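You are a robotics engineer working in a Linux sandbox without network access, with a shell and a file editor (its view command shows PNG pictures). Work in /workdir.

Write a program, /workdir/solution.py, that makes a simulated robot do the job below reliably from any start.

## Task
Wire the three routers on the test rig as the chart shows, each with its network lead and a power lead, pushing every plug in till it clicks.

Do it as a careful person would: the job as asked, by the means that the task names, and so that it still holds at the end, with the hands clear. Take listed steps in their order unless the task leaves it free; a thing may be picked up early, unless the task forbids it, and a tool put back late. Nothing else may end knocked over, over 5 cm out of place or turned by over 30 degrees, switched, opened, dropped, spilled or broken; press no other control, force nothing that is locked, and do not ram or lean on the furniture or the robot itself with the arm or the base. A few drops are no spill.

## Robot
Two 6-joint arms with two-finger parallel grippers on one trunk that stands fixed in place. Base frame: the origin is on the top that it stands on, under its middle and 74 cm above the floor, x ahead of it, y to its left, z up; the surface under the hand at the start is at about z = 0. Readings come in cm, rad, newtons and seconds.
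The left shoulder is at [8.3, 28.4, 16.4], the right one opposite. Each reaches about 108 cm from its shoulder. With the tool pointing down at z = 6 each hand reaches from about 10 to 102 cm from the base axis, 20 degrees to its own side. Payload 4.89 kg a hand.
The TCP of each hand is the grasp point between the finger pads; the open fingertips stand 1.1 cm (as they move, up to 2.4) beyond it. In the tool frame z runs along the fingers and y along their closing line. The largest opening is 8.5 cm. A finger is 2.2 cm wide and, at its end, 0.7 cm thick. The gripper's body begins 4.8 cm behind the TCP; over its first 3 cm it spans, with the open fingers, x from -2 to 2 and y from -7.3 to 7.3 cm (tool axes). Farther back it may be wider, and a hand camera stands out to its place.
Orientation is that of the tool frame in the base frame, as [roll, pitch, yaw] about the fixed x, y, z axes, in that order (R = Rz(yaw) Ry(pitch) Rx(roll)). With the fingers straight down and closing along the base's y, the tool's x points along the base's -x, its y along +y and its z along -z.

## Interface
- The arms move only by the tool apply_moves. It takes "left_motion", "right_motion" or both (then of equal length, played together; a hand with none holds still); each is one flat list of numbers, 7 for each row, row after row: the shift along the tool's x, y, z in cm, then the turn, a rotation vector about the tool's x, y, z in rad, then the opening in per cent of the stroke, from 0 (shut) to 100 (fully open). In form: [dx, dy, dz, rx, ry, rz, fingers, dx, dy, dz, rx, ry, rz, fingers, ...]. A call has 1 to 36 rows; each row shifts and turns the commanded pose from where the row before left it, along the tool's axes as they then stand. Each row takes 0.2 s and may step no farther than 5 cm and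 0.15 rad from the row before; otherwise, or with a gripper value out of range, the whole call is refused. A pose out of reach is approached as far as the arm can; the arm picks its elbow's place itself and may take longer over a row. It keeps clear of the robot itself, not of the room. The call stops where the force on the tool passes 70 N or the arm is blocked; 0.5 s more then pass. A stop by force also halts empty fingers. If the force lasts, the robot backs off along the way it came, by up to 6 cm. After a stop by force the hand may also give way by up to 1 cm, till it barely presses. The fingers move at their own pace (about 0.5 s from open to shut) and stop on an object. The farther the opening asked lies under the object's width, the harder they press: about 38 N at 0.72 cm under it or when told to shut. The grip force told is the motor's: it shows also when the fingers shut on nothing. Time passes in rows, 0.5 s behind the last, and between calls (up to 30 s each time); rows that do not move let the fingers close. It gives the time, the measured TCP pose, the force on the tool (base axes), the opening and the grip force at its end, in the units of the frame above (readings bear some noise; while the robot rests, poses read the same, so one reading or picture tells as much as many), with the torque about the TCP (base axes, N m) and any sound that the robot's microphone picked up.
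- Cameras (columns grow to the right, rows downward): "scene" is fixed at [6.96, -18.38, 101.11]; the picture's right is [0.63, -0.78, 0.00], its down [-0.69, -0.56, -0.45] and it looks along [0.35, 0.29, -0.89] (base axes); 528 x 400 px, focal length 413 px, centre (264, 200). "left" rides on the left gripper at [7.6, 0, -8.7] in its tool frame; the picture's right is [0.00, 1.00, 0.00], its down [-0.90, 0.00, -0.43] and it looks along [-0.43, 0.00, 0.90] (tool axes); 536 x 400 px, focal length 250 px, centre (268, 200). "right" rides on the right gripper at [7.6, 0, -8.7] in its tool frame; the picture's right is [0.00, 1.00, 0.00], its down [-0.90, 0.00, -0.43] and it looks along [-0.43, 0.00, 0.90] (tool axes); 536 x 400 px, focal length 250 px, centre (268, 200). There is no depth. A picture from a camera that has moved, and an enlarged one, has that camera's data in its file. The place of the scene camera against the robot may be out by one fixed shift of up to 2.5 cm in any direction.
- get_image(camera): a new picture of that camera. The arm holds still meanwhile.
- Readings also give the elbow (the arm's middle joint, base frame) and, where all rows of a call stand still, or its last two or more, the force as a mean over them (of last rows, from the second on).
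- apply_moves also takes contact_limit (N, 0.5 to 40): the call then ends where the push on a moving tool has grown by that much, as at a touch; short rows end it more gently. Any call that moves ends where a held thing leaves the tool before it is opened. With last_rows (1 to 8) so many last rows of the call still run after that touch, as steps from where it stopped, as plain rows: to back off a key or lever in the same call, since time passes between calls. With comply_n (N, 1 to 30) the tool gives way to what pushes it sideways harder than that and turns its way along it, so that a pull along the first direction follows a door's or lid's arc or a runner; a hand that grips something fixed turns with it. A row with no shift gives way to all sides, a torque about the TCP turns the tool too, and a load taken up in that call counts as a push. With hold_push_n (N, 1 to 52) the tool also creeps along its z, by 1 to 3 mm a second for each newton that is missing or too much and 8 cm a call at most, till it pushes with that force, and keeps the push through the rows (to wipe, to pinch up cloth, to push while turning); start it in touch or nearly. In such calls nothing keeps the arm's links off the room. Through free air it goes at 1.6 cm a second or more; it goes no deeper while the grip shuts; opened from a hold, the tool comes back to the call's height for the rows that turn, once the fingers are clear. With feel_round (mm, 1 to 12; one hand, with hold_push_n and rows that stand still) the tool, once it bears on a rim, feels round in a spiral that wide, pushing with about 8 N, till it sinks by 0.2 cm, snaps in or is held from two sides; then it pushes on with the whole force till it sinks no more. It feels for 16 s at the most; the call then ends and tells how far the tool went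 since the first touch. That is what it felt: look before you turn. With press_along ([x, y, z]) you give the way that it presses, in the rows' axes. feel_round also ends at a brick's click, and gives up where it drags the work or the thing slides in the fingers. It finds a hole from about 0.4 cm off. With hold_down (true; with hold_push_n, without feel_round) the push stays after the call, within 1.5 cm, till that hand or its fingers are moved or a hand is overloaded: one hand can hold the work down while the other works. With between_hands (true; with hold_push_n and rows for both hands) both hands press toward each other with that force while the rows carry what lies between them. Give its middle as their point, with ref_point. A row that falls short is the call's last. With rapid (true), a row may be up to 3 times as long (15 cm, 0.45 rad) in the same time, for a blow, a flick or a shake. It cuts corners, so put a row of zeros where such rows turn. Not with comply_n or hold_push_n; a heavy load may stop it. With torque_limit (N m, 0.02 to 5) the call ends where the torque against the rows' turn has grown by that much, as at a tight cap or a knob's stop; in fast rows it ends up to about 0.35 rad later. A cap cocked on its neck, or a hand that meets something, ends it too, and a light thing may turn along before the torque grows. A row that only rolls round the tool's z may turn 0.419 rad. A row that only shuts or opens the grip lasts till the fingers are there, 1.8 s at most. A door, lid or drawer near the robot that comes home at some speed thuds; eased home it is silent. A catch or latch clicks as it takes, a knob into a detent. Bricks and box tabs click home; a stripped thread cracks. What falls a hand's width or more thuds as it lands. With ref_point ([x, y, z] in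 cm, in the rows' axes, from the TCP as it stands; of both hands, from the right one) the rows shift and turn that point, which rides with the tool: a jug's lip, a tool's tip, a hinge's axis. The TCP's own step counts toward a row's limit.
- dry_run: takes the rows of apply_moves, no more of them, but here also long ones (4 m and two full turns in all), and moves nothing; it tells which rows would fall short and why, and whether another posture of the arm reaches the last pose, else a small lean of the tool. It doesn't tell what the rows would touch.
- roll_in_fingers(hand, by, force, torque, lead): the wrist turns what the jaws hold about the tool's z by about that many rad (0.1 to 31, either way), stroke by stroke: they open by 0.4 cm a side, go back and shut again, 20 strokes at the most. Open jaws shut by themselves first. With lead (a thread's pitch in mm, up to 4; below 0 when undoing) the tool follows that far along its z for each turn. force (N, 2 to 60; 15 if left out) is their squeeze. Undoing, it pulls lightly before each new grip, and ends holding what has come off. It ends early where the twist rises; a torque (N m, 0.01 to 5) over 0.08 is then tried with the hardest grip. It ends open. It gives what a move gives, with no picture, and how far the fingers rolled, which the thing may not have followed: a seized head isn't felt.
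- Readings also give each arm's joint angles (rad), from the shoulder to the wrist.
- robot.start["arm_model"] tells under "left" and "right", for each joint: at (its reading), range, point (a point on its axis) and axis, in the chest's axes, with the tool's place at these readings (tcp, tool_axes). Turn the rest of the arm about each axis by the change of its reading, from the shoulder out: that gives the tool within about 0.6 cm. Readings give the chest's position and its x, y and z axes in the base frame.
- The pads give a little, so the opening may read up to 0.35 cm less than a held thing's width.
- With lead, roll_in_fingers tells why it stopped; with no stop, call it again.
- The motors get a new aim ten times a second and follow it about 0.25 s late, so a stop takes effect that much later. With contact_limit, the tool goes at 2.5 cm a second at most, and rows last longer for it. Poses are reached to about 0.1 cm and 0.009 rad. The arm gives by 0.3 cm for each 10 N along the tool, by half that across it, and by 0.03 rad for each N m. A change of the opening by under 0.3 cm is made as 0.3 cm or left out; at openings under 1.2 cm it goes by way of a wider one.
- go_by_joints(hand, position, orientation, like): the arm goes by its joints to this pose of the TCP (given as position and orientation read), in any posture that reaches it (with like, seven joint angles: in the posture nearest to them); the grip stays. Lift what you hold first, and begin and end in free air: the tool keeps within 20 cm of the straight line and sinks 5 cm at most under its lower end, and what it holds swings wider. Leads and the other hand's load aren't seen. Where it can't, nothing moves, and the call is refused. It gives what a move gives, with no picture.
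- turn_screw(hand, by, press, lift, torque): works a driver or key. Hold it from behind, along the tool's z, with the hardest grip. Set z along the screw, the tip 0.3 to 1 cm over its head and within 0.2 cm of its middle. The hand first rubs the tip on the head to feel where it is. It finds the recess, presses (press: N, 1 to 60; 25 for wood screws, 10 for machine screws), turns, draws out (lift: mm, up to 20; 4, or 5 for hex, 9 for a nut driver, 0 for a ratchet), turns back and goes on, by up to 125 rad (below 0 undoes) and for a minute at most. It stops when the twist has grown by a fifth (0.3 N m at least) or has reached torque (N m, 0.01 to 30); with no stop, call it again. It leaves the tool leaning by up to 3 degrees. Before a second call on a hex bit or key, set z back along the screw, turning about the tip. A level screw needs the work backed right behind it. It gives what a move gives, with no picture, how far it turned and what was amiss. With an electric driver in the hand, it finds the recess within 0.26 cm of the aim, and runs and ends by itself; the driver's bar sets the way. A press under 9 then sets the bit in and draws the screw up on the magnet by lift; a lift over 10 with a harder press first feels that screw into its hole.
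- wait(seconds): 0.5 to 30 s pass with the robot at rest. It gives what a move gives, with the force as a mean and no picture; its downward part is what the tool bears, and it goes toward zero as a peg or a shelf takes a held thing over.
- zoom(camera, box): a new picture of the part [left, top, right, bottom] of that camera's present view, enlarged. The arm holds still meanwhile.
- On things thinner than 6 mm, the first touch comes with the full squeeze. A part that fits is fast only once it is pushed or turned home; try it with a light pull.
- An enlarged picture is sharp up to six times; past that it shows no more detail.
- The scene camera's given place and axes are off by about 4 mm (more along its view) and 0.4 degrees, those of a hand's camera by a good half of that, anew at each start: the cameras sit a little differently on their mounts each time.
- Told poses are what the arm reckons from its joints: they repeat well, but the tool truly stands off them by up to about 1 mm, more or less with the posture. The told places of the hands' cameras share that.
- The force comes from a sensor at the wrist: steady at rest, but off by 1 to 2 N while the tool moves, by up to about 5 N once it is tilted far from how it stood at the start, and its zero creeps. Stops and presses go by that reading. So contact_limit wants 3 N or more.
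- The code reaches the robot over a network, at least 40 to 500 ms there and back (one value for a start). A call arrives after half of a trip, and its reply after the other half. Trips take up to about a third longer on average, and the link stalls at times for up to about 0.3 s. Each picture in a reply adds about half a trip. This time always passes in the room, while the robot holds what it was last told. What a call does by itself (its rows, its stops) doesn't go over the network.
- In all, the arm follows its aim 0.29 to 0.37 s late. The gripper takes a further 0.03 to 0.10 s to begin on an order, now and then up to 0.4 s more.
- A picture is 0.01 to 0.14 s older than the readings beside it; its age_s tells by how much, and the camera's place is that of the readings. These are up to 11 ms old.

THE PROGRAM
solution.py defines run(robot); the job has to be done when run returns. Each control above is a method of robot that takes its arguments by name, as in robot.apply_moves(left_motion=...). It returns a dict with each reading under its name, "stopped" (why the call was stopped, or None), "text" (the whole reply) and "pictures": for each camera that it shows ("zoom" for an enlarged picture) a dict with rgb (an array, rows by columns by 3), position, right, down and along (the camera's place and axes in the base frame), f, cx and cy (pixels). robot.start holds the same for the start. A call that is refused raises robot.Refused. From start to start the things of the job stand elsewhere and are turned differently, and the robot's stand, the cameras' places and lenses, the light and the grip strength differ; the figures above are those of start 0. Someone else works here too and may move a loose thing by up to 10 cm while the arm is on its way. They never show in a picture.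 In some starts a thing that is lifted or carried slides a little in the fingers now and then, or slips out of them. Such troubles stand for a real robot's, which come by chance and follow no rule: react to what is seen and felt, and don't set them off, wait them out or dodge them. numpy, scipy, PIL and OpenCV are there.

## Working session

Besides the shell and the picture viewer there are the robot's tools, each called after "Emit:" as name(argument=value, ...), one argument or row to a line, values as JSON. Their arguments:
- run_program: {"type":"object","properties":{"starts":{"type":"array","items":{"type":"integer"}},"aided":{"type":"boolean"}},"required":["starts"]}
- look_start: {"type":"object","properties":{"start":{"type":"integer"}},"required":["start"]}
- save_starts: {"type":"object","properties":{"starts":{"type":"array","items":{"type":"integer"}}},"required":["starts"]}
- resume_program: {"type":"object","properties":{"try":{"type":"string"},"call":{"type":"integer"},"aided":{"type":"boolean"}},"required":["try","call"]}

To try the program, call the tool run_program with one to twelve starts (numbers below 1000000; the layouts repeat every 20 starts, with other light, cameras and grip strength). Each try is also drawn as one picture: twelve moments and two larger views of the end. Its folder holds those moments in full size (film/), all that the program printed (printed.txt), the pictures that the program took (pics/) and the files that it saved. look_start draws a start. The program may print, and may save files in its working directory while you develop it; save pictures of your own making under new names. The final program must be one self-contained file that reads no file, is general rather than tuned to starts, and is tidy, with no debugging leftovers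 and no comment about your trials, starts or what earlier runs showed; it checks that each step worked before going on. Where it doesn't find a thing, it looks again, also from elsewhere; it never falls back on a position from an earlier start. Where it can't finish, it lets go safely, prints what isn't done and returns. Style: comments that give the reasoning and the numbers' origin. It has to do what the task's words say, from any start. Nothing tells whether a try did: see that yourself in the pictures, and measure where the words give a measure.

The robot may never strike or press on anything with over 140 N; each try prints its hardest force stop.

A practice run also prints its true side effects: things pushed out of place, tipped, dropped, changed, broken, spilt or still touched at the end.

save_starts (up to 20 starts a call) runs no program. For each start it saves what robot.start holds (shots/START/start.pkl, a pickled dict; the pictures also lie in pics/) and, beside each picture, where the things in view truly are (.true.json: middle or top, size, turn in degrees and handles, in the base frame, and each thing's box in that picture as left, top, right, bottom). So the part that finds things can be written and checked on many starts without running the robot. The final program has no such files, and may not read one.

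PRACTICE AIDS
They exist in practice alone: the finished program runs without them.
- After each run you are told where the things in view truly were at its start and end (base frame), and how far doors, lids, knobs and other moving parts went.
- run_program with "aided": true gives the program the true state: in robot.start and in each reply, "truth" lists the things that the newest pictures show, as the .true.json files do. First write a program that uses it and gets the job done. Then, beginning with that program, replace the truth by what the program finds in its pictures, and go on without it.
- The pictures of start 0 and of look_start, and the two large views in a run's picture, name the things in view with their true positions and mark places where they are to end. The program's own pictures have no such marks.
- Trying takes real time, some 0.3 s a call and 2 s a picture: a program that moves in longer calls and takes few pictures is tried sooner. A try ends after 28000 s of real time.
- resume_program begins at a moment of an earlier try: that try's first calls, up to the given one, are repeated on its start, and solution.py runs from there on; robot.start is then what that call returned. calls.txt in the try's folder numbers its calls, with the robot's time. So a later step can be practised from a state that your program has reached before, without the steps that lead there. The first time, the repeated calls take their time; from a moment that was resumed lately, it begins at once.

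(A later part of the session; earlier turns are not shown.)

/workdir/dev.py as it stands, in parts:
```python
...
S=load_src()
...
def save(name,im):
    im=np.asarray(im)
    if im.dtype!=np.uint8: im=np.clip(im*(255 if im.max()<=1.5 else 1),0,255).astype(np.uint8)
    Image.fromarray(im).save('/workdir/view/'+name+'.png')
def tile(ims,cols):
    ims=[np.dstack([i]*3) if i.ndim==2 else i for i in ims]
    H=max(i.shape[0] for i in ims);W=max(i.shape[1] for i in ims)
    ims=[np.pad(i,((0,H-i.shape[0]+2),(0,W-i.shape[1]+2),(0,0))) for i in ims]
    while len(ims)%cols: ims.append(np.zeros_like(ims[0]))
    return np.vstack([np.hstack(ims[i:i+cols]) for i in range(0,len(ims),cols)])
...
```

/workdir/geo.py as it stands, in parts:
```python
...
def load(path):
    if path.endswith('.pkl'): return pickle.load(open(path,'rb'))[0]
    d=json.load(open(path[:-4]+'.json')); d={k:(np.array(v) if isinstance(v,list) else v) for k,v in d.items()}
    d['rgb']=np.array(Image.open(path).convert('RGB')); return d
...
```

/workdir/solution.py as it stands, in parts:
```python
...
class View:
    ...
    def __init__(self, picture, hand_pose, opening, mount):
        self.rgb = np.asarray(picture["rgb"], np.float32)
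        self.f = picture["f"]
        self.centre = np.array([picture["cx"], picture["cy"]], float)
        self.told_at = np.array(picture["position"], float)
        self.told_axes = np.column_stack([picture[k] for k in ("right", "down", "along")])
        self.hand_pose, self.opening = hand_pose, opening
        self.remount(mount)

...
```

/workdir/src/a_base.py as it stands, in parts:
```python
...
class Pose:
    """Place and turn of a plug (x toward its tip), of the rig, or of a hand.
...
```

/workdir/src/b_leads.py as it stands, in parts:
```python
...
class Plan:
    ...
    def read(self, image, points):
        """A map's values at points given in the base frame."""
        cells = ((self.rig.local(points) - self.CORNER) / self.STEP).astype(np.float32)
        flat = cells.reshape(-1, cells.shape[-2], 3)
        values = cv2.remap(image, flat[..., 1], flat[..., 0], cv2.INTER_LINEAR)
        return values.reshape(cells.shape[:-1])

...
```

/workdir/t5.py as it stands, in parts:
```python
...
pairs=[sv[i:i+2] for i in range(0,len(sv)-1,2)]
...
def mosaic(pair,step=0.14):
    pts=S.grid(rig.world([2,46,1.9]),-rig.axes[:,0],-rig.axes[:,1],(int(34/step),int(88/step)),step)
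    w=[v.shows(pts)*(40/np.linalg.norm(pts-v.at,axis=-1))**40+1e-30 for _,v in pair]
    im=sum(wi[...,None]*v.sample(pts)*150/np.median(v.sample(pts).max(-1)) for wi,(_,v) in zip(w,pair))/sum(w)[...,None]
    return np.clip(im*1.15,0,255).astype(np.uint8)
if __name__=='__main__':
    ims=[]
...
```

Emit:
run_program(
  starts=[5013,7106,9308,12400,23518,34601,45712,56814,67903,78105,89207,90317],
)

```text
start 5013: the program ran to its end; ended at 1421 s after 648 calls; force stops 0; side effects: none; picture: runs/042_start5013/film.png
truly, at the start (base frame, cm): yellow network lead middle [33.0, 0.1, 1.7]; yellow network plug middle [32.9, 17.4, 2.0], turned 1.0 degrees; yellow network plug middle [33.2, -17.1, 2.0], turned -179.0 degrees; green network lead middle [30.0, -19.9, 1.7]; green network plug middle [29.8, -1.1, 2.0], turned 1.0 degrees; green network plug middle [30.2, -38.6, 2.0], turned -179.0 degrees; red network lead middle [26.8, -12.9, 1.7]; red network plug middle [26.5, 16.8, 2.0], turned 1.0 degrees; red network plug middle [27.0, -42.7, 2.0], turned -179.0 degrees; black power lead middle [23.4, -7.9, 1.6]; black power plug middle [23.3, 18.1, 2.0], turned 1.0 degrees; black power plug middle [23.7, -34.0, 2.0], turned -179.0 degrees; black power lead middle [20.3, -18.0, 1.6]; black power plug middle [20.1, 8.1, 2.0], turned 1.0 degrees; black power plug middle [20.6, -44.1, 2.0], turned -179.0 degrees; black power lead middle [17.3, -11.0, 1.6]
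truly, at the end (base frame, cm): yellow network lead middle [29.4, 11.7, 3.2]; yellow network plug middle [38.3, 17.1, 4.8], turned -92.0 degrees; yellow network plug middle [38.4, 5.8, 4.8], turned -89.0 degrees; green network lead middle [29.2, -5.5, 3.1]; green network plug middle [38.4, 3.1, 4.8], turned -90.0 degrees; green network plug middle [38.5, -14.0, 4.8], turned -90.0 degrees; red network lead middle [28.1, -20.9, 2.7]; red network plug middle [38.5, 0.2, 4.8], turned -88.0 degrees; red network plug middle [38.8, -42.9, 4.8], turned -93.0 degrees; black power lead middle [28.7, -6.3, 3.2]; black power plug middle [38.1, 12.4, 4.8], turned -88.0 degrees; black power plug middle [38.5, -25.1, 4.8], turned -91.0 degrees; black power lead middle [25.1, -23.7, 2.7]; black power plug middle [38.5, -18.5, 4.7], turned -89.0 degrees; black power plug middle [38.6, -28.3, 4.8], turned -90.0 degrees; black power lead middle [25.4, -39.9, 2.8]
All twelve plugs are home.

start 7106: the program ran to its end; ended at 1043 s after 545 calls; force stops 0; side effects: none; picture: runs/042_start7106/film.png
truly, at the start (base frame, cm): yellow network lead middle [38.4, -1.2, 1.7]; yellow network plug middle [38.4, 16.0, 2.0], turned 0.0 degrees; yellow network plug middle [38.4, -18.5, 2.0], turned -180.0 degrees; green network lead middle [35.2, -21.2, 1.7]; green network plug middle [35.2, -2.5, 2.0], turned 0.0 degrees; green network plug middle [35.2, -40.0, 2.0], turned -180.0 degrees; red network lead middle [32.0, -14.2, 1.7]; red network plug middle [32.0, 15.5, 2.0], turned 0.0 degrees; red network plug middle [32.0, -44.0, 2.0], turned -180.0 degrees; black power lead middle [28.8, -9.2, 1.6]; black power plug middle [28.8, 16.8, 2.0], turned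 0.0 degrees; black power plug middle [28.8, -35.3, 2.0], turned -180.0 degrees; black power lead middle [25.6, -19.2, 1.6]; black power plug middle [25.6, 6.8, 2.0], turned 0.0 degrees; black power plug middle [25.6, -45.3, 2.0], turned -180.0 degrees; black power lead middle [22.6, -12.2, 1.6]
truly, at the end (base frame, cm): yellow network lead middle [34.8, 10.3, 3.2]; yellow network plug middle [43.8, 15.7, 4.8], turned -93.0 degrees; yellow network plug middle [43.9, 4.5, 4.8], turned -89.0 degrees; green network lead middle [34.6, -6.9, 3.1]; green network plug middle [43.8, 1.7, 4.8], turned -90.0 degrees; green network plug middle [43.8, -15.4, 4.8], turned -89.0 degrees; red network lead middle [33.0, -22.7, 2.8]; red network plug middle [43.8, -1.2, 4.8], turned -87.0 degrees; red network plug middle [43.8, -44.4, 4.8], turned -91.0 degrees; black power lead middle [33.9, -7.6, 2.9]; black power plug middle [43.7, 11.0, 4.8], turned -89.0 degrees; black power plug middle [43.6, -26.5, 4.8], turned -91.0 degrees; black power lead middle [30.3, -25.0, 2.7]; black power plug middle [43.7, -19.9, 4.8], turned -90.0 degrees; black power plug middle [43.7, -29.7, 4.8], turned -90.0 degrees; black power lead middle [30.4, -41.2, 2.7]
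All twelve plugs are home.

start 9308: the program ran to its end; ended at 966 s after 530 calls; force stops 0; side effects: none; picture: runs/042_start9308/film.png
truly, at the start (base frame, cm): yellow network lead middle [38.5, 4.0, 1.7]; yellow network plug middle [38.8, 21.2, 2.0], turned -1.0 degrees; yellow network plug middle [38.1, -13.3, 2.0], turned 179.0 degrees; green network lead middle [34.9, -16.0, 1.7]; green network plug middle [35.2, 2.8, 2.0], turned -1.0 degrees; green network plug middle [34.4, -34.7, 2.0], turned 179.0 degrees; red network lead middle [31.8, -8.9, 1.7]; red network plug middle [32.4, 20.8, 2.0], turned -1.0 degrees; red network plug middle [31.2, -38.7, 2.0], turned 179.0 degrees; black power lead middle [28.6, -3.8, 1.6]; black power plug middle [29.2, 22.2, 2.0], turned -1.0 degrees; black power plug middle [28.1, -29.9, 2.0], turned 179.0 degrees; black power lead middle [25.2, -13.8, 1.6]; black power plug middle [25.8, 12.3, 2.0], turned -1.0 degrees; black power plug middle [24.7, -39.8, 2.0], turned 179.0 degrees; black power lead middle [22.4, -6.7, 1.6]
truly, at the end (base frame, cm): yellow network lead middle [35.1, 15.5, 3.2]; yellow network plug middle [44.2, 20.7, 4.8], turned -92.0 degrees; yellow network plug middle [44.0, 9.5, 4.8], turned -90.0 degrees; green network lead middle [34.5, -1.7, 3.1]; green network plug middle [43.9, 6.8, 4.8], turned -92.0 degrees; green network plug middle [43.6, -10.4, 4.8], turned -91.0 degrees; red network lead middle [32.6, -17.3, 2.8]; red network plug middle [43.8, 3.9, 4.8], turned -88.0 degrees; red network plug middle [42.9, -39.3, 4.8], turned -94.0 degrees; black power lead middle [33.8, -2.4, 3.0]; black power plug middle [43.9, 16.1, 4.8], turned -90.0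 degrees; black power plug middle [43.2, -21.4, 4.8], turned -92.0 degrees; black power lead middle [29.8, -19.7, 2.7]; black power plug middle [43.3, -14.8, 4.8], turned -91.0 degrees; black power plug middle [43.1, -24.6, 4.8], turned -92.0 degrees; black power lead middle [29.6, -35.8, 2.7]
All twelve plugs are home.

start 12400: the program ran to its end; ended at 884 s after 484 calls; force stops 0; side effects: none; picture: runs/042_start12400/film.png
truly, at the start (base frame, cm): yellow network lead middle [38.4, 18.8, 1.7]; yellow network plug middle [38.4, 36.0, 2.0], turned 0.0 degrees; yellow network plug middle [38.4, 1.5, 2.0], turned -180.0 degrees; green network lead middle [35.2, -1.3, 1.7]; green network plug middle [35.2, 17.5, 2.0], turned 0.0 degrees; green network plug middle [35.2, -20.0, 2.0], turned -180.0 degrees; red network lead middle [32.0, 5.7, 1.7]; red network plug middle [32.0, 35.5, 2.0], turned 0.0 degrees; red network plug middle [32.0, -24.0, 2.0], turned -180.0 degrees; black power lead middle [28.7, 10.8, 1.6]; black power plug middle [28.8, 36.8, 2.0], turned 0.0 degrees; black power plug middle [28.8, -15.3, 2.0], turned 180.0 degrees; black power lead middle [25.5, 0.7, 1.6]; black power plug middle [25.6, 26.8, 2.0], turned 0.0 degrees; black power plug middle [25.6, -25.3, 2.0], turned 180.0 degrees; black power lead middle [22.6, 7.8, 1.6]
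truly, at the end (base frame, cm): yellow network lead middle [34.8, 30.2, 3.2]; yellow network plug middle [43.8, 35.6, 4.8], turned -91.0 degrees; yellow network plug middle [43.8, 24.4, 4.8], turned -89.0 degrees; green network lead middle [34.6, 13.2, 3.1]; green network plug middle [43.8, 21.7, 4.8], turned -92.0 degrees; green network plug middle [43.8, 4.6, 4.8], turned -90.0 degrees; red network lead middle [33.0, -2.7, 2.8]; red network plug middle [43.8, 18.8, 4.8], turned -87.0 degrees; red network plug middle [43.8, -24.4, 4.8], turned -91.0 degrees; black power lead middle [33.9, 12.3, 2.9]; black power plug middle [43.5, 31.0, 4.8], turned -89.0 degrees; black power plug middle [43.6, -6.5, 4.8], turned -91.0 degrees; black power lead middle [30.3, -5.3, 2.7]; black power plug middle [43.6, 0.0, 4.7], turned -90.0 degrees; black power plug middle [43.6, -9.8, 4.8], turned -90.0 degrees; black power lead middle [30.4, -21.1, 2.8]
All twelve plugs are home.

start 23518: the program ran to its end; ended at 923 s after 502 calls; force stops 0; side effects: none; picture: runs/042_start23518/film.png
truly, at the start (base frame, cm): yellow network lead middle [37.8, 19.2, 1.7]; yellow network plug middle [37.8, 36.4, 2.0], turned 0.0 degrees; yellow network plug middle [37.8, 1.9, 2.0], turned -180.0 degrees; green network lead middle [34.6, -0.8, 1.7]; green network plug middle [34.6, 17.9, 2.0], turned 0.0 degrees; green network plug middle [34.6, -19.6, 2.0], turned -180.0 degrees; red network lead middle [31.4, 6.2, 1.7]; red network plug middle [31.4, 35.9, 2.0], turned 0.0 degrees; red network plug middle [31.4, -23.6, 2.0], turned -180.0 degrees; black power lead middle [28.1, 11.2, 1.6]; black power plug middle [28.2, 37.3, 2.0], turned 0.0 degrees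; black power plug middle [28.2, -14.9, 2.0], turned -180.0 degrees; black power lead middle [24.9, 1.2, 1.6]; black power plug middle [25.0, 27.3, 2.0], turned 0.0 degrees; black power plug middle [25.0, -24.9, 2.0], turned -180.0 degrees; black power lead middle [22.0, 8.2, 1.6]
truly, at the end (base frame, cm): yellow network lead middle [34.1, 30.8, 3.2]; yellow network plug middle [43.1, 36.1, 4.8], turned -92.0 degrees; yellow network plug middle [43.1, 24.9, 4.8], turned -90.0 degrees; green network lead middle [33.9, 13.7, 3.1]; green network plug middle [43.1, 22.1, 4.8], turned -92.0 degrees; green network plug middle [43.1, 5.0, 4.8], turned -90.0 degrees; red network lead middle [32.4, -2.1, 2.8]; red network plug middle [43.2, 19.2, 4.8], turned -88.0 degrees; red network plug middle [43.2, -23.9, 4.8], turned -93.0 degrees; black power lead middle [33.3, 12.8, 2.9]; black power plug middle [43.0, 31.5, 4.8], turned -89.0 degrees; black power plug middle [43.0, -6.1, 4.8], turned -91.0 degrees; black power lead middle [29.7, -4.8, 2.7]; black power plug middle [43.1, 0.5, 4.8], turned -90.0 degrees; black power plug middle [43.0, -9.3, 4.8], turned -90.0 degrees; black power lead middle [29.8, -20.6, 2.8]
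All twelve plugs are home.

start 34601: the program ran to its end; ended at 1066 s after 549 calls; force stops 0; side effects: none; picture: runs/042_start34601/film.png
truly, at the start (base frame, cm): yellow network lead middle [33.5, 9.9, 1.7]; yellow network plug middle [33.8, 27.2, 2.0], turned -1.0 degrees; yellow network plug middle [33.1, -7.3, 2.0], turned 179.0 degrees; green network lead middle [29.9, -10.0, 1.7]; green network plug middle [30.3, 8.7, 2.0], turned -1.0 degrees; green network plug middle [29.5, -28.8, 2.0], turned 179.0 degrees; red network lead middle [26.9, -3.0, 1.7]; red network plug middle [27.4, 26.8, 2.0], turned -1.0 degrees; red network plug middle [26.2, -32.7, 2.0], turned 179.0 degrees; black power lead middle [23.7, 2.1, 1.6]; black power plug middle [24.3, 28.2, 2.0], turned -1.0 degrees; black power plug middle [23.2, -24.0, 2.0], turned 179.0 degrees; black power lead middle [20.3, -7.8, 1.6]; black power plug middle [20.9, 18.2, 2.0], turned -1.0 degrees; black power plug middle [19.8, -33.9, 2.0], turned 179.0 degrees; black power lead middle [17.5, -0.8, 1.6]
truly, at the end (base frame, cm): yellow network lead middle [30.1, 21.6, 3.2]; yellow network plug middle [39.2, 26.7, 4.8], turned -94.0 degrees; yellow network plug middle [38.9, 15.5, 4.8], turned -91.0 degrees; green network lead middle [29.5, 4.1, 3.1]; green network plug middle [38.9, 12.7, 4.8], turned -91.0 degrees; green network plug middle [38.6, -4.4, 4.8], turned -91.0 degrees; red network lead middle [27.8, -11.3, 2.8]; red network plug middle [38.9, 9.8, 4.8], turned -88.0 degrees; red network plug middle [37.9, -33.3, 4.8], turned -94.0 degrees; black power lead middle [28.9, 3.6, 3.2]; black power plug middle [39.0, 22.1, 4.8], turned -90.0 degrees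; black power plug middle [38.2, -15.5, 4.8], turned -92.0 degrees; black power lead middle [24.8, -13.9, 2.7]; black power plug middle [38.3, -8.9, 4.7], turned -91.0 degrees; black power plug middle [38.1, -18.7, 4.8], turned -91.0 degrees; black power lead middle [24.6, -29.9, 2.8]
All twelve plugs are home.

start 45712: the program ran to its end; ended at 1172 s after 614 calls; force stops 0; side effects: none; picture: runs/042_start45712/film.png
truly, at the start (base frame, cm): yellow network lead middle [33.4, 8.8, 1.7]; yellow network plug middle [33.4, 26.0, 2.0], turned 0.0 degrees; yellow network plug middle [33.4, -8.5, 2.0], turned -180.0 degrees; green network lead middle [30.2, -11.2, 1.7]; green network plug middle [30.2, 7.5, 2.0], turned 0.0 degrees; green network plug middle [30.2, -30.0, 2.0], turned -180.0 degrees; red network lead middle [27.0, -4.2, 1.7]; red network plug middle [27.0, 25.5, 2.0], turned 0.0 degrees; red network plug middle [27.0, -34.0, 2.0], turned -180.0 degrees; black power lead middle [23.7, 0.8, 1.6]; black power plug middle [23.8, 26.8, 2.0], turned 0.0 degrees; black power plug middle [23.8, -25.3, 2.0], turned -180.0 degrees; black power lead middle [20.5, -9.2, 1.6]; black power plug middle [20.6, 16.8, 2.0], turned 0.0 degrees; black power plug middle [20.6, -35.3, 2.0], turned -180.0 degrees; black power lead middle [17.6, -2.2, 1.6]
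truly, at the end (base frame, cm): yellow network lead middle [29.8, 20.3, 3.2]; yellow network plug middle [38.8, 25.6, 4.8], turned -92.0 degrees; yellow network plug middle [38.8, 14.4, 4.8], turned -89.0 degrees; green network lead middle [29.5, 3.2, 3.1]; green network plug middle [38.7, 11.7, 4.8], turned -91.0 degrees; green network plug middle [38.8, -5.4, 4.8], turned -90.0 degrees; red network lead middle [28.0, -12.6, 2.8]; red network plug middle [38.8, 8.8, 4.8], turned -87.0 degrees; red network plug middle [38.9, -34.4, 4.8], turned -93.0 degrees; black power lead middle [29.2, 2.1, 2.9]; black power plug middle [38.7, 21.0, 4.8], turned -90.0 degrees; black power plug middle [38.6, -16.5, 4.8], turned -91.0 degrees; black power lead middle [25.3, -15.2, 2.8]; black power plug middle [38.7, -9.9, 4.8], turned -90.0 degrees; black power plug middle [38.6, -19.7, 4.8], turned -90.0 degrees; black power lead middle [25.4, -31.2, 2.8]
All twelve plugs are home.

start 56814: the program ran to its end; ended at 971 s after 547 calls; force stops 0; side effects: none; picture: runs/042_start56814/film.png
truly, at the start (base frame, cm): yellow network lead middle [33.4, 8.8, 1.7]; yellow network plug middle [33.4, 26.0, 2.0], turned 0.0 degrees; yellow network plug middle [33.4, -8.5, 2.0], turned -180.0 degrees; green network lead middle [30.2, -11.3, 1.7]; green network plug middle [30.2, 7.5, 2.0], turned 0.0 degrees; green network plug middle [30.2, -30.0, 2.0], turned -180.0 degrees; red network lead middle [27.0, -4.3, 1.7]; red network plug middle [27.0, 25.5, 2.0], turned 0.0 degrees; red network plug middle [27.0, -34.0, 2.0], turned -180.0 degrees; black power lead middle [23.7, 0.8, 1.6]; black power plug middle [23.8, 26.8, 2.0], turned 0.0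 degrees; black power plug middle [23.8, -25.3, 2.0], turned 180.0 degrees; black power lead middle [20.5, -9.3, 1.6]; black power plug middle [20.6, 16.8, 2.0], turned 0.0 degrees; black power plug middle [20.6, -35.3, 2.0], turned 180.0 degrees; black power lead middle [17.6, -2.2, 1.6]
truly, at the end (base frame, cm): yellow network lead middle [29.9, 20.3, 3.2]; yellow network plug middle [38.8, 25.6, 4.8], turned -92.0 degrees; yellow network plug middle [38.8, 14.4, 4.8], turned -89.0 degrees; green network lead middle [29.6, 3.1, 3.1]; green network plug middle [38.8, 11.7, 4.8], turned -91.0 degrees; green network plug middle [38.8, -5.4, 4.8], turned -90.0 degrees; red network lead middle [28.2, -12.6, 2.8]; red network plug middle [38.8, 8.8, 4.8], turned -88.0 degrees; red network plug middle [38.8, -34.4, 4.8], turned -93.0 degrees; black power lead middle [29.0, 2.3, 3.2]; black power plug middle [38.7, 21.0, 4.8], turned -90.0 degrees; black power plug middle [38.7, -16.5, 4.8], turned -91.0 degrees; black power lead middle [25.3, -15.2, 2.8]; black power plug middle [38.6, -9.9, 4.8], turned -90.0 degrees; black power plug middle [38.7, -19.7, 4.8], turned -90.0 degrees; black power lead middle [25.4, -31.3, 2.7]
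All twelve plugs are home.

start 67903: the program ran to its end; ended at 1001 s after 546 calls; force stops 0; side effects: none; picture: runs/042_start67903/film.png
truly, at the start (base frame, cm): yellow network lead middle [32.6, 9.5, 1.7]; yellow network plug middle [32.4, 26.8, 2.0], turned 1.0 degrees; yellow network plug middle [32.8, -7.7, 2.0], turned -179.0 degrees; green network lead middle [29.7, -10.5, 1.7]; green network plug middle [29.4, 8.2, 2.0], turned 1.0 degrees; green network plug middle [29.9, -29.3, 2.0], turned -179.0 degrees; red network lead middle [26.4, -3.6, 1.7]; red network plug middle [26.0, 26.2, 2.0], turned 1.0 degrees; red network plug middle [26.7, -33.3, 2.0], turned -179.0 degrees; black power lead middle [23.0, 1.4, 1.6]; black power plug middle [22.8, 27.5, 2.0], turned 1.0 degrees; black power plug middle [23.4, -24.7, 2.0], turned -179.0 degrees; black power lead middle [20.0, -8.6, 1.6]; black power plug middle [19.7, 17.4, 2.0], turned 1.0 degrees; black power plug middle [20.3, -34.7, 2.0], turned -179.0 degrees; black power lead middle [16.9, -1.7, 1.6]
truly, at the end (base frame, cm): yellow network lead middle [28.8, 21.1, 3.2]; yellow network plug middle [37.7, 26.5, 4.8], turned -92.0 degrees; yellow network plug middle [37.9, 15.3, 4.8], turned -89.0 degrees; green network lead middle [28.8, 3.9, 3.1]; green network plug middle [37.9, 12.5, 4.8], turned -91.0 degrees; green network plug middle [38.2, -4.6, 4.8], turned -89.0 degrees; red network lead middle [27.5, -11.7, 2.8]; red network plug middle [38.0, 9.7, 4.8], turned -88.0 degrees; red network plug middle [38.5, -33.5, 4.8], turned -92.0 degrees; black power lead middle [28.1, 3.0, 2.9]; black power plug middle [37.6, 21.8, 4.8], turned -88.0 degrees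; black power plug middle [38.1, -15.7, 4.8], turned -91.0 degrees; black power lead middle [24.8, -14.5, 2.8]; black power plug middle [38.1, -9.1, 4.8], turned -89.0 degrees; black power plug middle [38.2, -18.9, 4.8], turned -90.0 degrees; black power lead middle [25.0, -30.6, 2.7]
All twelve plugs are home.

start 78105: the program ran to its end; ended at 1021 s after 527 calls; force stops 0; side effects: none; picture: runs/042_start78105/film.png
truly, at the start (base frame, cm): yellow network lead middle [32.8, 11.1, 1.7]; yellow network plug middle [32.6, 28.3, 2.0], turned 1.0 degrees; yellow network plug middle [33.0, -6.2, 2.0], turned -179.0 degrees; green network lead middle [29.8, -9.0, 1.7]; green network plug middle [29.6, 9.8, 2.0], turned 1.0 degrees; green network plug middle [30.0, -27.7, 2.0], turned -179.0 degrees; red network lead middle [26.5, -2.0, 1.7]; red network plug middle [26.2, 27.8, 2.0], turned 1.0 degrees; red network plug middle [26.9, -31.7, 2.0], turned -179.0 degrees; black power lead middle [23.2, 3.0, 1.6]; black power plug middle [22.9, 29.0, 2.0], turned 1.0 degrees; black power plug middle [23.6, -23.1, 2.0], turned -179.0 degrees; black power lead middle [20.1, -7.1, 1.6]; black power plug middle [19.9, 19.0, 2.0], turned 1.0 degrees; black power plug middle [20.5, -33.1, 2.0], turned -179.0 degrees; black power lead middle [17.1, -0.1, 1.6]
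truly, at the end (base frame, cm): yellow network lead middle [29.0, 22.5, 3.2]; yellow network plug middle [37.9, 28.0, 4.8], turned -92.0 degrees; yellow network plug middle [38.1, 16.8, 4.8], turned -88.0 degrees; green network lead middle [29.0, 5.3, 3.1]; green network plug middle [38.1, 14.1, 4.8], turned -90.0 degrees; green network plug middle [38.4, -3.1, 4.8], turned -89.0 degrees; red network lead middle [27.5, -10.2, 2.7]; red network plug middle [38.1, 11.1, 4.8], turned -86.0 degrees; red network plug middle [38.6, -32.0, 4.8], turned -92.0 degrees; black power lead middle [28.4, 4.6, 2.9]; black power plug middle [37.9, 23.4, 4.8], turned -89.0 degrees; black power plug middle [38.3, -14.1, 4.8], turned -91.0 degrees; black power lead middle [24.9, -13.0, 2.8]; black power plug middle [38.2, -7.6, 4.8], turned -89.0 degrees; black power plug middle [38.4, -17.4, 4.8], turned -89.0 degrees; black power lead middle [25.2, -28.9, 2.7]
All twelve plugs are home.

start 89207: the program ran to its end; ended at 960 s after 486 calls; force stops 0; side effects: none; picture: runs/042_start89207/film.png
truly, at the start (base frame, cm): yellow network lead middle [38.4, 13.8, 1.7]; yellow network plug middle [38.4, 31.0, 2.0], turned 0.0 degrees; yellow network plug middle [38.4, -3.5, 2.0], turned -180.0 degrees; green network lead middle [35.2, -6.3, 1.7]; green network plug middle [35.2, 12.5, 2.0], turned 0.0 degrees; green network plug middle [35.2, -25.0, 2.0], turned -180.0 degrees; red network lead middle [32.0, 0.7, 1.7]; red network plug middle [32.0, 30.5, 2.0], turned 0.0 degrees; red network plug middle [32.0, -29.0, 2.0], turned -180.0 degrees; black power lead middle [28.7, 5.8, 1.6]; black power plug middle [28.8, 31.8, 2.0], turned 0.0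 degrees; black power plug middle [28.8, -20.3, 2.0], turned 180.0 degrees; black power lead middle [25.5, -4.3, 1.6]; black power plug middle [25.6, 21.8, 2.0], turned 0.0 degrees; black power plug middle [25.6, -30.3, 2.0], turned 180.0 degrees; black power lead middle [22.6, 2.8, 1.6]
truly, at the end (base frame, cm): yellow network lead middle [34.8, 25.2, 3.2]; yellow network plug middle [43.8, 30.6, 4.8], turned -91.0 degrees; yellow network plug middle [43.8, 19.4, 4.8], turned -89.0 degrees; green network lead middle [34.6, 8.2, 3.1]; green network plug middle [43.8, 16.7, 4.8], turned -92.0 degrees; green network plug middle [43.8, -0.4, 4.8], turned -90.0 degrees; red network lead middle [33.0, -7.5, 2.8]; red network plug middle [43.8, 13.8, 4.8], turned -89.0 degrees; red network plug middle [43.8, -29.4, 4.8], turned -93.0 degrees; black power lead middle [33.9, 7.3, 2.9]; black power plug middle [43.7, 26.0, 4.8], turned -89.0 degrees; black power plug middle [43.6, -11.5, 4.8], turned -91.0 degrees; black power lead middle [30.3, -10.2, 2.8]; black power plug middle [43.7, -4.9, 4.8], turned -90.0 degrees; black power plug middle [43.6, -14.8, 4.8], turned -90.0 degrees; black power lead middle [30.4, -26.0, 2.7]
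All twelve plugs are home.

start 90317: the program ran to its end; ended at 1050 s after 577 calls; force stops 0; side effects: none; picture: runs/042_start90317/film.png
truly, at the start (base frame, cm): yellow network lead middle [33.4, 8.8, 1.7]; yellow network plug middle [33.4, 26.0, 2.0], turned 0.0 degrees; yellow network plug middle [33.4, -8.5, 2.0], turned -180.0 degrees; green network lead middle [30.2, -11.3, 1.7]; green network plug middle [30.2, 7.5, 2.0], turned 0.0 degrees; green network plug middle [30.2, -30.0, 2.0], turned -180.0 degrees; red network lead middle [27.0, -4.3, 1.7]; red network plug middle [27.0, 25.5, 2.0], turned 0.0 degrees; red network plug middle [27.0, -34.0, 2.0], turned -180.0 degrees; black power lead middle [23.7, 0.8, 1.6]; black power plug middle [23.8, 26.8, 2.0], turned 0.0 degrees; black power plug middle [23.8, -25.3, 2.0], turned 180.0 degrees; black power lead middle [20.5, -9.3, 1.6]; black power plug middle [20.6, 16.8, 2.0], turned 0.0 degrees; black power plug middle [20.6, -35.3, 2.0], turned 180.0 degrees; black power lead middle [17.6, -2.2, 1.6]
truly, at the end (base frame, cm): yellow network lead middle [29.8, 20.3, 3.2]; yellow network plug middle [38.7, 25.6, 4.8], turned -92.0 degrees; yellow network plug middle [38.8, 14.4, 4.8], turned -89.0 degrees; green network lead middle [29.5, 3.0, 3.1]; green network plug middle [38.8, 11.7, 4.8], turned -91.0 degrees; green network plug middle [38.8, -5.4, 4.8], turned -90.0 degrees; red network lead middle [28.2, -12.7, 2.8]; red network plug middle [38.9, 8.8, 4.8], turned -89.0 degrees; red network plug middle [38.9, -34.4, 4.8], turned -91.0 degrees; black power lead middle [28.9, 2.3, 3.2]; black power plug middle [38.7, 21.0, 4.8], turned -89.0 degrees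; black power plug middle [38.7, -16.5, 4.8], turned -91.0 degrees; black power lead middle [25.3, -15.1, 2.8]; black power plug middle [38.6, -10.0, 4.8], turned -90.0 degrees; black power plug middle [38.6, -19.7, 4.8], turned -90.0 degrees; black power lead middle [25.4, -31.2, 2.7]
All twelve plugs are home.
```

```bash
cd /workdir && cat > t19.py <<'E'
import glob, json, sys, re
import numpy as np, cv2
from PIL import Image
rows=[]
for d in sorted(glob.glob(f'runs/{sys.argv[1]}_start*'), key=lambda d:int(d.split('start')[1])):
    fs=sorted(glob.glob(d+'/pics/*.json'),key=lambda f:int(f.split('/')[-1].split('_')[0]))
    f0=json.load(open(d+'/pics/000_left.json')); seq=''; insp=[]
    F=lambda j:j.get('f') or j.get('focal_px') or j.get('focal')
    base=None
    for f in fs:
        if 'scene' in f or '/000_' in f: continue
        j=json.load(open(f)); z=j['position'][2]
        if 'zoom' not in f:
            seq+='S' if z>33 else '.'
            continue
        w=Image.open(f[:-5]+'.png').size[0]
        k=F(j)/w/(F(f0)/536)
        c='c' if k<2.75 else ('s' if k>3.25 else ('i' if z>21 else 'h'))
        seq+=c
        if c=='i': insp.append(f[:-5]+'.png')
    seq=seq[seq.rfind('.')+1:].replace('SScchs','P').replace('SScc','m')
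    print(d[5:], seq)
    last=insp[-12:]
    t=[np.array(Image.open(p).convert('RGB')) for p in (last[0],last[2])]
    t=[cv2.resize(x[x.shape[0]//6:5*x.shape[0]//6, x.shape[1]//4:3*x.shape[1]//4],(170,170)) for x in t]
    t=np.ascontiguousarray(np.hstack(t)); cv2.putText(t,d.split('start')[1],(3,15),0,.5,(255,255,0),1); rows.append(t)
Image.fromarray(np.vstack([np.hstack(rows[i:i+4]) for i in range(0,len(rows),4)])).save('view/leadC.png')
E
cat runs/042_start5013/pics/000_left.json | cut -c1-400; echo; python t19.py 037 | grep '212\|201\|214'; python t19.py 042; cmp solution.py runs/042_start5013/solution.py && echo same
```

```text
{"position": [39.93, -0.91, 35.69], "right": [0.0013, 1.0, -0.0028], "down": [0.9023, -0.0, 0.4311], "along": [0.4311, -0.0031, -0.9023], "f": 249.7, "cx": 268.0, "cy": 200.0, "age_s": 0.045}

037_start201 mPhsPPPPmPPPmPmPPPSSiiiiiiiiiiii
037_start212 mSSPPPPPmPPPmPmPPPSSiiiiiiiiiiii
037_start214 mPPPPPmPPPmmSSPmPPPSSiiiiiiiiiiii
042_start5013 mmPPPPPmPmPPmmPmmPPPSSiiiiiiiiiiii
042_start7106 mPPPPhsPPPPmPmPPPSSiiiiiiiiiiii
042_start9308 mPPPPPPPPmPmPPPSSiiiiiiiiiiii
042_start12400 mPPPPPPPPPPPPSSiiiiiiiiiiii
042_start23518 mPPPPPPmPPPPPPSSiiiiiiiiiiii
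042_start34601 mPPPPPmPPPmPmPPPSSiiiiiiiiiiii
042_start45712 mPPPmmSSSSiiimPPPPPmPmPPPSSiiiiiiiiiiii
042_start56814 mPPPPPmPPPmPmPPPSSiiiiiiiiiiii
042_start67903 mPPPmPPPPPmPmPPPSSiiiiiiiiiiii
042_start78105 mPPPPPPPPmPmPPPSSiiiiiiiiiiii
042_start89207 mPPPPPPPPPPPPSSiiiiiiiiiiii
042_start90317 mPPPmPPmPPPmPmPPPSSiiiiiiiiiiii
same
```

View /workdir/view/leadC.png

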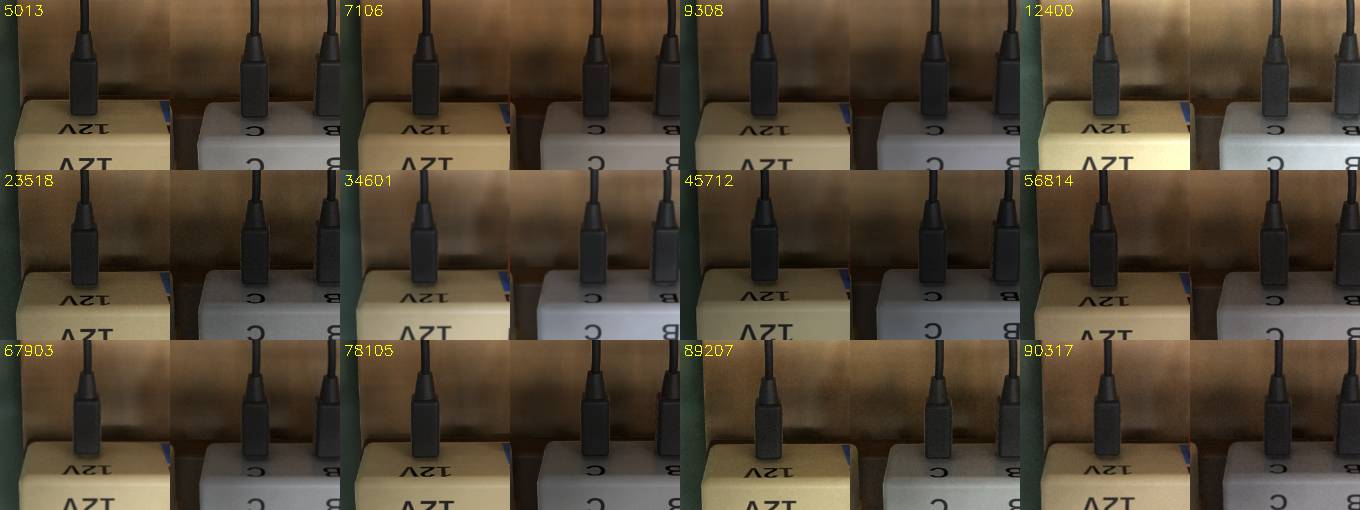

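```bash
cd /workdir && cat > t20.py <<'E'
import sys
run=sys.argv[1]
src=open('t5.py').read().split("if __name__")[0].replace("M={}","M={'left':np.zeros(6),'right':np.zeros(6)}; rig=S.Pose(np.array([40.0,-4.2,0.]),0.0)")
sys.argv=['x',run,'x','0','99','3']
exec(src)
ims=[]
for k in range(4,10):
    im=mosaic(pairs[k],0.14); cv2.putText(im,f'{k} '+pairs[k][0][0].split('/')[-1],(4,232),0,.45,(255,255,255),1); ims.append(im)
save('odd45712',tile(ims,2))
E
python t20.py 042_start45712; ls runs/042_start45712/pics | grep png | sed -n '38,66p' | tr '\n' ' '; echo; awk '$1>=178 && $1<=275{printf "%s:%s:%s ", $1,$2,substr($4,1,5)}' runs/042_start45712/calls.txt
```

```text
175_zoom.png 177_zoom.png 189_left.png 191_right.png 197_zoom.png 199_zoom.png 213_left.png 215_right.png 222_zoom.png 224_zoom.png 233_left.png 235_right.png 248_left.png 250_right.png 253_zoom.png 255_zoom.png 257_zoom.png 259_left.png 261_right.png 267_zoom.png 269_zoom.png 283_left.png 285_right.png 292_zoom.png 294_zoom.png 304_zoom.png 306_zoom.png 319_left.png 321_right.png 
178:327.7:apply 179:331.8:apply 180:336.4:apply 181:336.5:get_i 182:339.2:apply 183:339.3:get_i 184:343.7:apply 185:343.8:dry_r 186:343.9:dry_r 187:344.0:dry_r 188:348.9:apply 189:349.0:zoom 190:351.1:apply 191:351.3:zoom 192:354.3:dry_r 193:357.4:apply 194:359.1:apply 195:360.3:apply 196:361.9:apply 197:365.9:apply 198:370.8:apply 199:370.9:get_i 200:373.4:apply 201:373.6:get_i 202:377.8:apply 203:377.9:dry_r 204:382.6:apply 205:386.4:apply 206:388.4:apply 207:390.0:apply 208:394.6:apply 209:396.2:apply 210:400.0:apply 211:404.2:apply 212:404.3:get_i 213:407.0:apply 214:407.1:get_i 215:410.2:apply 216:412.4:apply 217:412.6:zoom 218:414.4:apply 219:414.6:zoom 220:416.8:apply 221:416.9:zoom 222:419.6:apply 223:419.7:get_i 224:422.5:apply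 225:422.6:get_i 226:426.8:apply 227:427.0:dry_r 228:427.1:dry_r 229:431.7:apply 230:431.8:zoom 231:433.9:apply 232:434.0:zoom 233:436.7:dry_r 234:439.7:apply 235:441.5:apply 236:442.9:apply 237:444.5:apply 238:445.7:apply 239:445.8:dry_r 240:453.9:apply 241:455.8:apply 242:457.4:apply 243:461.6:apply 244:466.0:apply 245:466.1:get_i 246:468.8:apply 247:468.9:get_i 248:473.0:apply 249:473.2:dry_r 250:473.3:dry_r 251:473.4:dry_r 252:478.2:apply 253:478.4:zoom 254:480.4:apply 255:480.5:zoom 256:483.3:dry_r 257:486.4:apply 258:488.2:apply 259:489.8:apply 260:491.3:apply 261:492.5:apply 262:492.7:dry_r 263:507.9:apply 264:508.1:zoom 265:510.9:apply 266:511.1:zoom 267:512.5:apply 268:513.7:apply 269:518.0:apply 270:519.1:apply 271:520.1:apply 272:521.1:apply 273:522.1:apply 274:523.1:apply 275:524.1:apply 
```

View /workdir/view/odd45712.png

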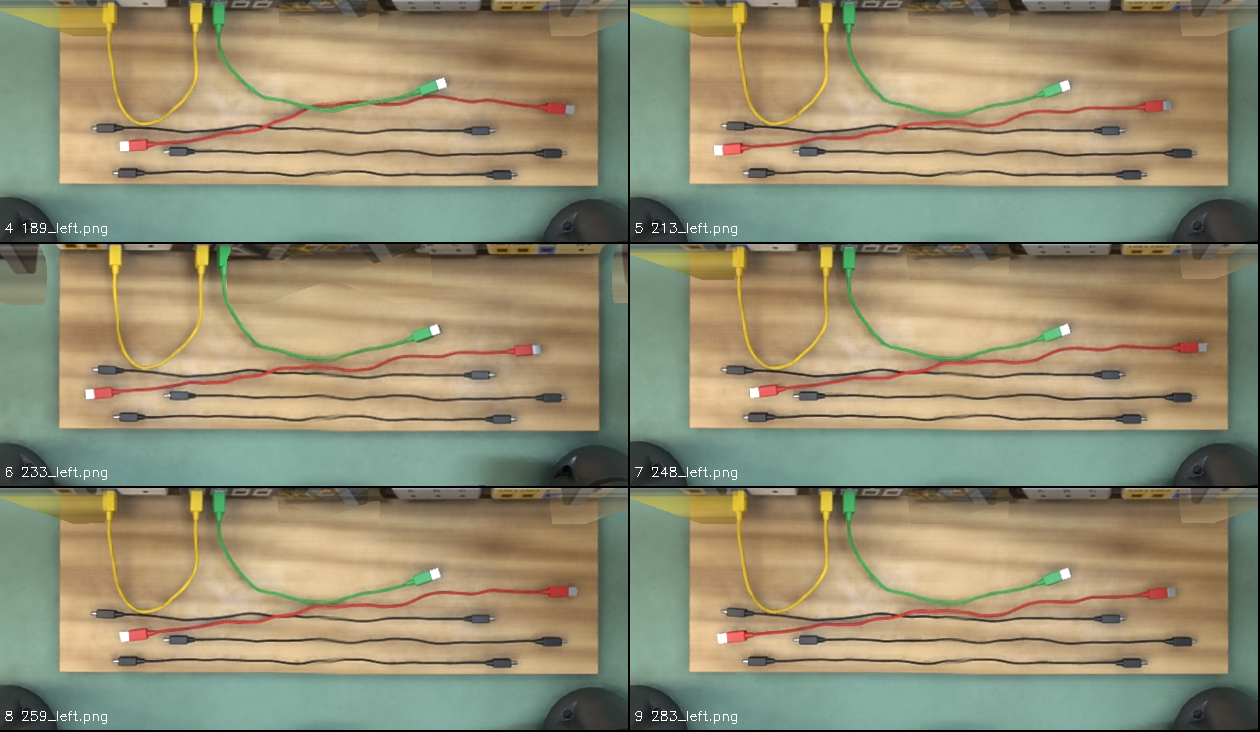

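```bash
cd /workdir && cp solution.py final_solution.bak && cat > solution.py <<'E'
def run(robot):
    s = robot.start
    print(s["stopped"], "|", [(k, s[k]) for k in s if "gripper_width" in k or "contact_force" in k or k.endswith("_position")])
E
```

```text
(no output)
```

Emit:
resume_program(
  try="042_start45712",
  call=208,
)

```text
start 45712: the program ran to its end; ended at 395 s after 0 calls; force stops 0; side effects: rig black b lead a is still touched; rig red lead is still touched; picture: runs/043_start45712/film.png
truly, at the start (base frame, cm): yellow network lead middle [33.4, 8.8, 1.7]; yellow network plug middle [33.4, 26.0, 2.0], turned 0.0 degrees; yellow network plug middle [33.4, -8.5, 2.0], turned -180.0 degrees; green network lead middle [30.2, -11.2, 1.7]; green network plug middle [30.2, 7.5, 2.0], turned 0.0 degrees; green network plug middle [30.2, -30.0, 2.0], turned -180.0 degrees; red network lead middle [27.0, -4.2, 1.7]; red network plug middle [27.0, 25.5, 2.0], turned 0.0 degrees; red network plug middle [27.0, -34.0, 2.0], turned -180.0 degrees; black power lead middle [23.7, 0.8, 1.6]; black power plug middle [23.8, 26.8, 2.0], turned 0.0 degrees; black power plug middle [23.8, -25.3, 2.0], turned -180.0 degrees; black power lead middle [20.5, -9.2, 1.6]; black power plug middle [20.6, 16.8, 2.0], turned 0.0 degrees; black power plug middle [20.6, -35.3, 2.0], turned -180.0 degrees; black power lead middle [17.6, -2.2, 1.6]
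truly, at the end (base frame, cm): yellow network lead middle [29.7, 20.3, 3.5]; yellow network plug middle [38.7, 25.6, 4.8], turned -91.0 degrees; yellow network plug middle [38.8, 14.5, 4.8], turned -91.0 degrees; green network lead middle [28.6, 0.1, 2.5]; green network plug middle [38.7, 11.6, 4.8], turned -89.0 degrees; green network plug middle [29.6, -17.5, 2.0], turned -161.0 degrees; red network lead middle [25.2, -6.9, 2.0]; red network plug middle [27.6, -36.4, 2.0], turned -180.0 degrees; black power lead middle [23.8, 0.8, 1.6]; black power plug middle [23.8, -25.3, 2.0], turned 180.0 degrees; black power lead middle [20.5, -9.2, 1.6]; black power plug middle [20.6, -35.3, 2.0], turned -180.0 degrees; black power lead middle [17.6, -2.2, 1.6]; black power plug middle [17.6, -28.3, 2.0], turned 180.0 degrees; router test rig middle [33.8, -4.2, 4.1], turned -90.0 degrees; wiring chart middle [61.0, -4.2, 14.8], turned -90.0 degrees
stopped in row 5 (left hand): the force on the tool changed by as much as was asked; the commanded pose now lies on the row's line, as far along as the tool got | [('left_position', [21.99, 16.61, 4.99]), ('left_contact_force', [-0.2, -0.2, 2.3]), ('left_gripper_width', 0.35), ('right_position', [36.09, -45.06, 36.98]), ('right_contact_force', [-0.2, -0.5, -0.5]), ('right_gripper_width', 8.5)]
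```

Emit:
resume_program(
  try="042_start45712",
  call=195,
)

```text
start 45712: the program ran to its end; ended at 360 s after 0 calls; force stops 0; side effects: rig black a lead a is still touched; picture: runs/044_start45712/film.png
truly, at the start (base frame, cm): yellow network lead middle [33.4, 8.8, 1.7]; yellow network plug middle [33.4, 26.0, 2.0], turned 0.0 degrees; yellow network plug middle [33.4, -8.5, 2.0], turned -180.0 degrees; green network lead middle [30.2, -11.2, 1.7]; green network plug middle [30.2, 7.5, 2.0], turned 0.0 degrees; green network plug middle [30.2, -30.0, 2.0], turned -180.0 degrees; red network lead middle [27.0, -4.2, 1.7]; red network plug middle [27.0, 25.5, 2.0], turned 0.0 degrees; red network plug middle [27.0, -34.0, 2.0], turned -180.0 degrees; black power lead middle [23.7, 0.8, 1.6]; black power plug middle [23.8, 26.8, 2.0], turned 0.0 degrees; black power plug middle [23.8, -25.3, 2.0], turned -180.0 degrees; black power lead middle [20.5, -9.2, 1.6]; black power plug middle [20.6, 16.8, 2.0], turned 0.0 degrees; black power plug middle [20.6, -35.3, 2.0], turned -180.0 degrees; black power lead middle [17.6, -2.2, 1.6]
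truly, at the end (base frame, cm): yellow network lead middle [29.7, 20.3, 3.5]; yellow network plug middle [38.7, 25.6, 4.8], turned -90.0 degrees; yellow network plug middle [38.8, 14.5, 4.8], turned -91.0 degrees; green network lead middle [28.6, 0.1, 2.5]; green network plug middle [38.7, 11.6, 4.8], turned -89.0 degrees; green network plug middle [29.6, -17.5, 2.0], turned -161.0 degrees; red network lead middle [24.4, -2.0, 1.7]; red network plug middle [27.2, -31.6, 2.0], turned -177.0 degrees; black power lead middle [23.8, 0.8, 1.6]; black power plug middle [23.8, -25.3, 2.0], turned 180.0 degrees; black power lead middle [20.5, -9.2, 1.6]; black power plug middle [20.6, 16.8, 2.0], turned 0.0 degrees; black power plug middle [20.6, -35.3, 2.0], turned -180.0 degrees; black power lead middle [17.6, -2.2, 1.6]; black power plug middle [17.6, 23.8, 2.0], turned 0.0 degrees; black power plug middle [17.6, -28.3, 2.0], turned -180.0 degrees
stopped in row 3 (left hand): the force on the tool changed by as much as was asked; the commanded pose now lies on the row's line, as far along as the tool got | [('left_position', [21.08, 26.47, 4.45]), ('left_contact_force', [0.2, -0.5, 1.2]), ('left_gripper_width', 2.55), ('right_position', [36.07, -45.03, 36.95]), ('right_contact_force', [-1.1, -0.3, -0.4]), ('right_gripper_width', 8.5)]
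```

```bash
cd /workdir && cp final_solution.bak solution.py && cmp solution.py runs/042_start90317/solution.py && echo "identical to the file that was tried" && python -m py_compile solution.py && wc -l solution.py && grep -c 'open(\|truth\|pickle\|log(' solution.py; head -16 solution.py
```

```text
identical to the file that was tried
1615 solution.py
0
"""Wire the three routers on the test rig: six leads, twelve plugs, one plug at a time.

1. Find the rig by its coloured socket frames, and calibrate both hand cameras on its sockets.
2. Before every move of a plug, map the board from above and find the loose plugs and cords.
3. Look at the plug closely, grip it, measure how it sits in the fingers, find its socket, and
   push till the click is heard. A plug that is out of reach or in the way is moved first.
4. At the end, look at every plug again and follow the black cords from socket to socket.

Lengths are in cm, angles in rad, forces in N. All looking is done with the hand cameras.
"""
import itertools
from dataclasses import dataclass

import cv2
import numpy as np
from numpy.lib.stride_tricks import sliding_window_view
```

View /workdir/runs/042_start45712/film.png

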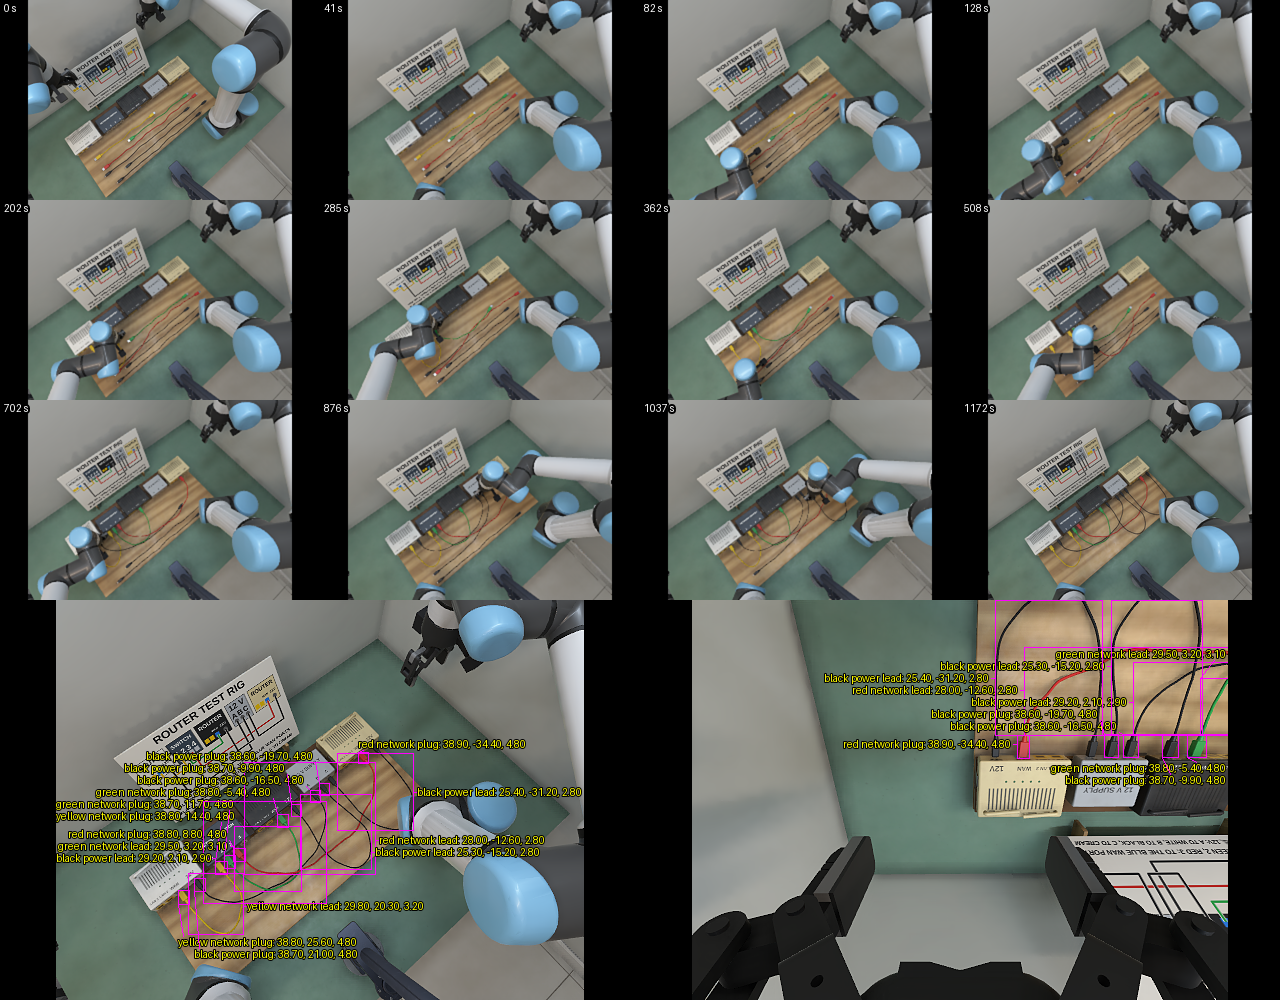

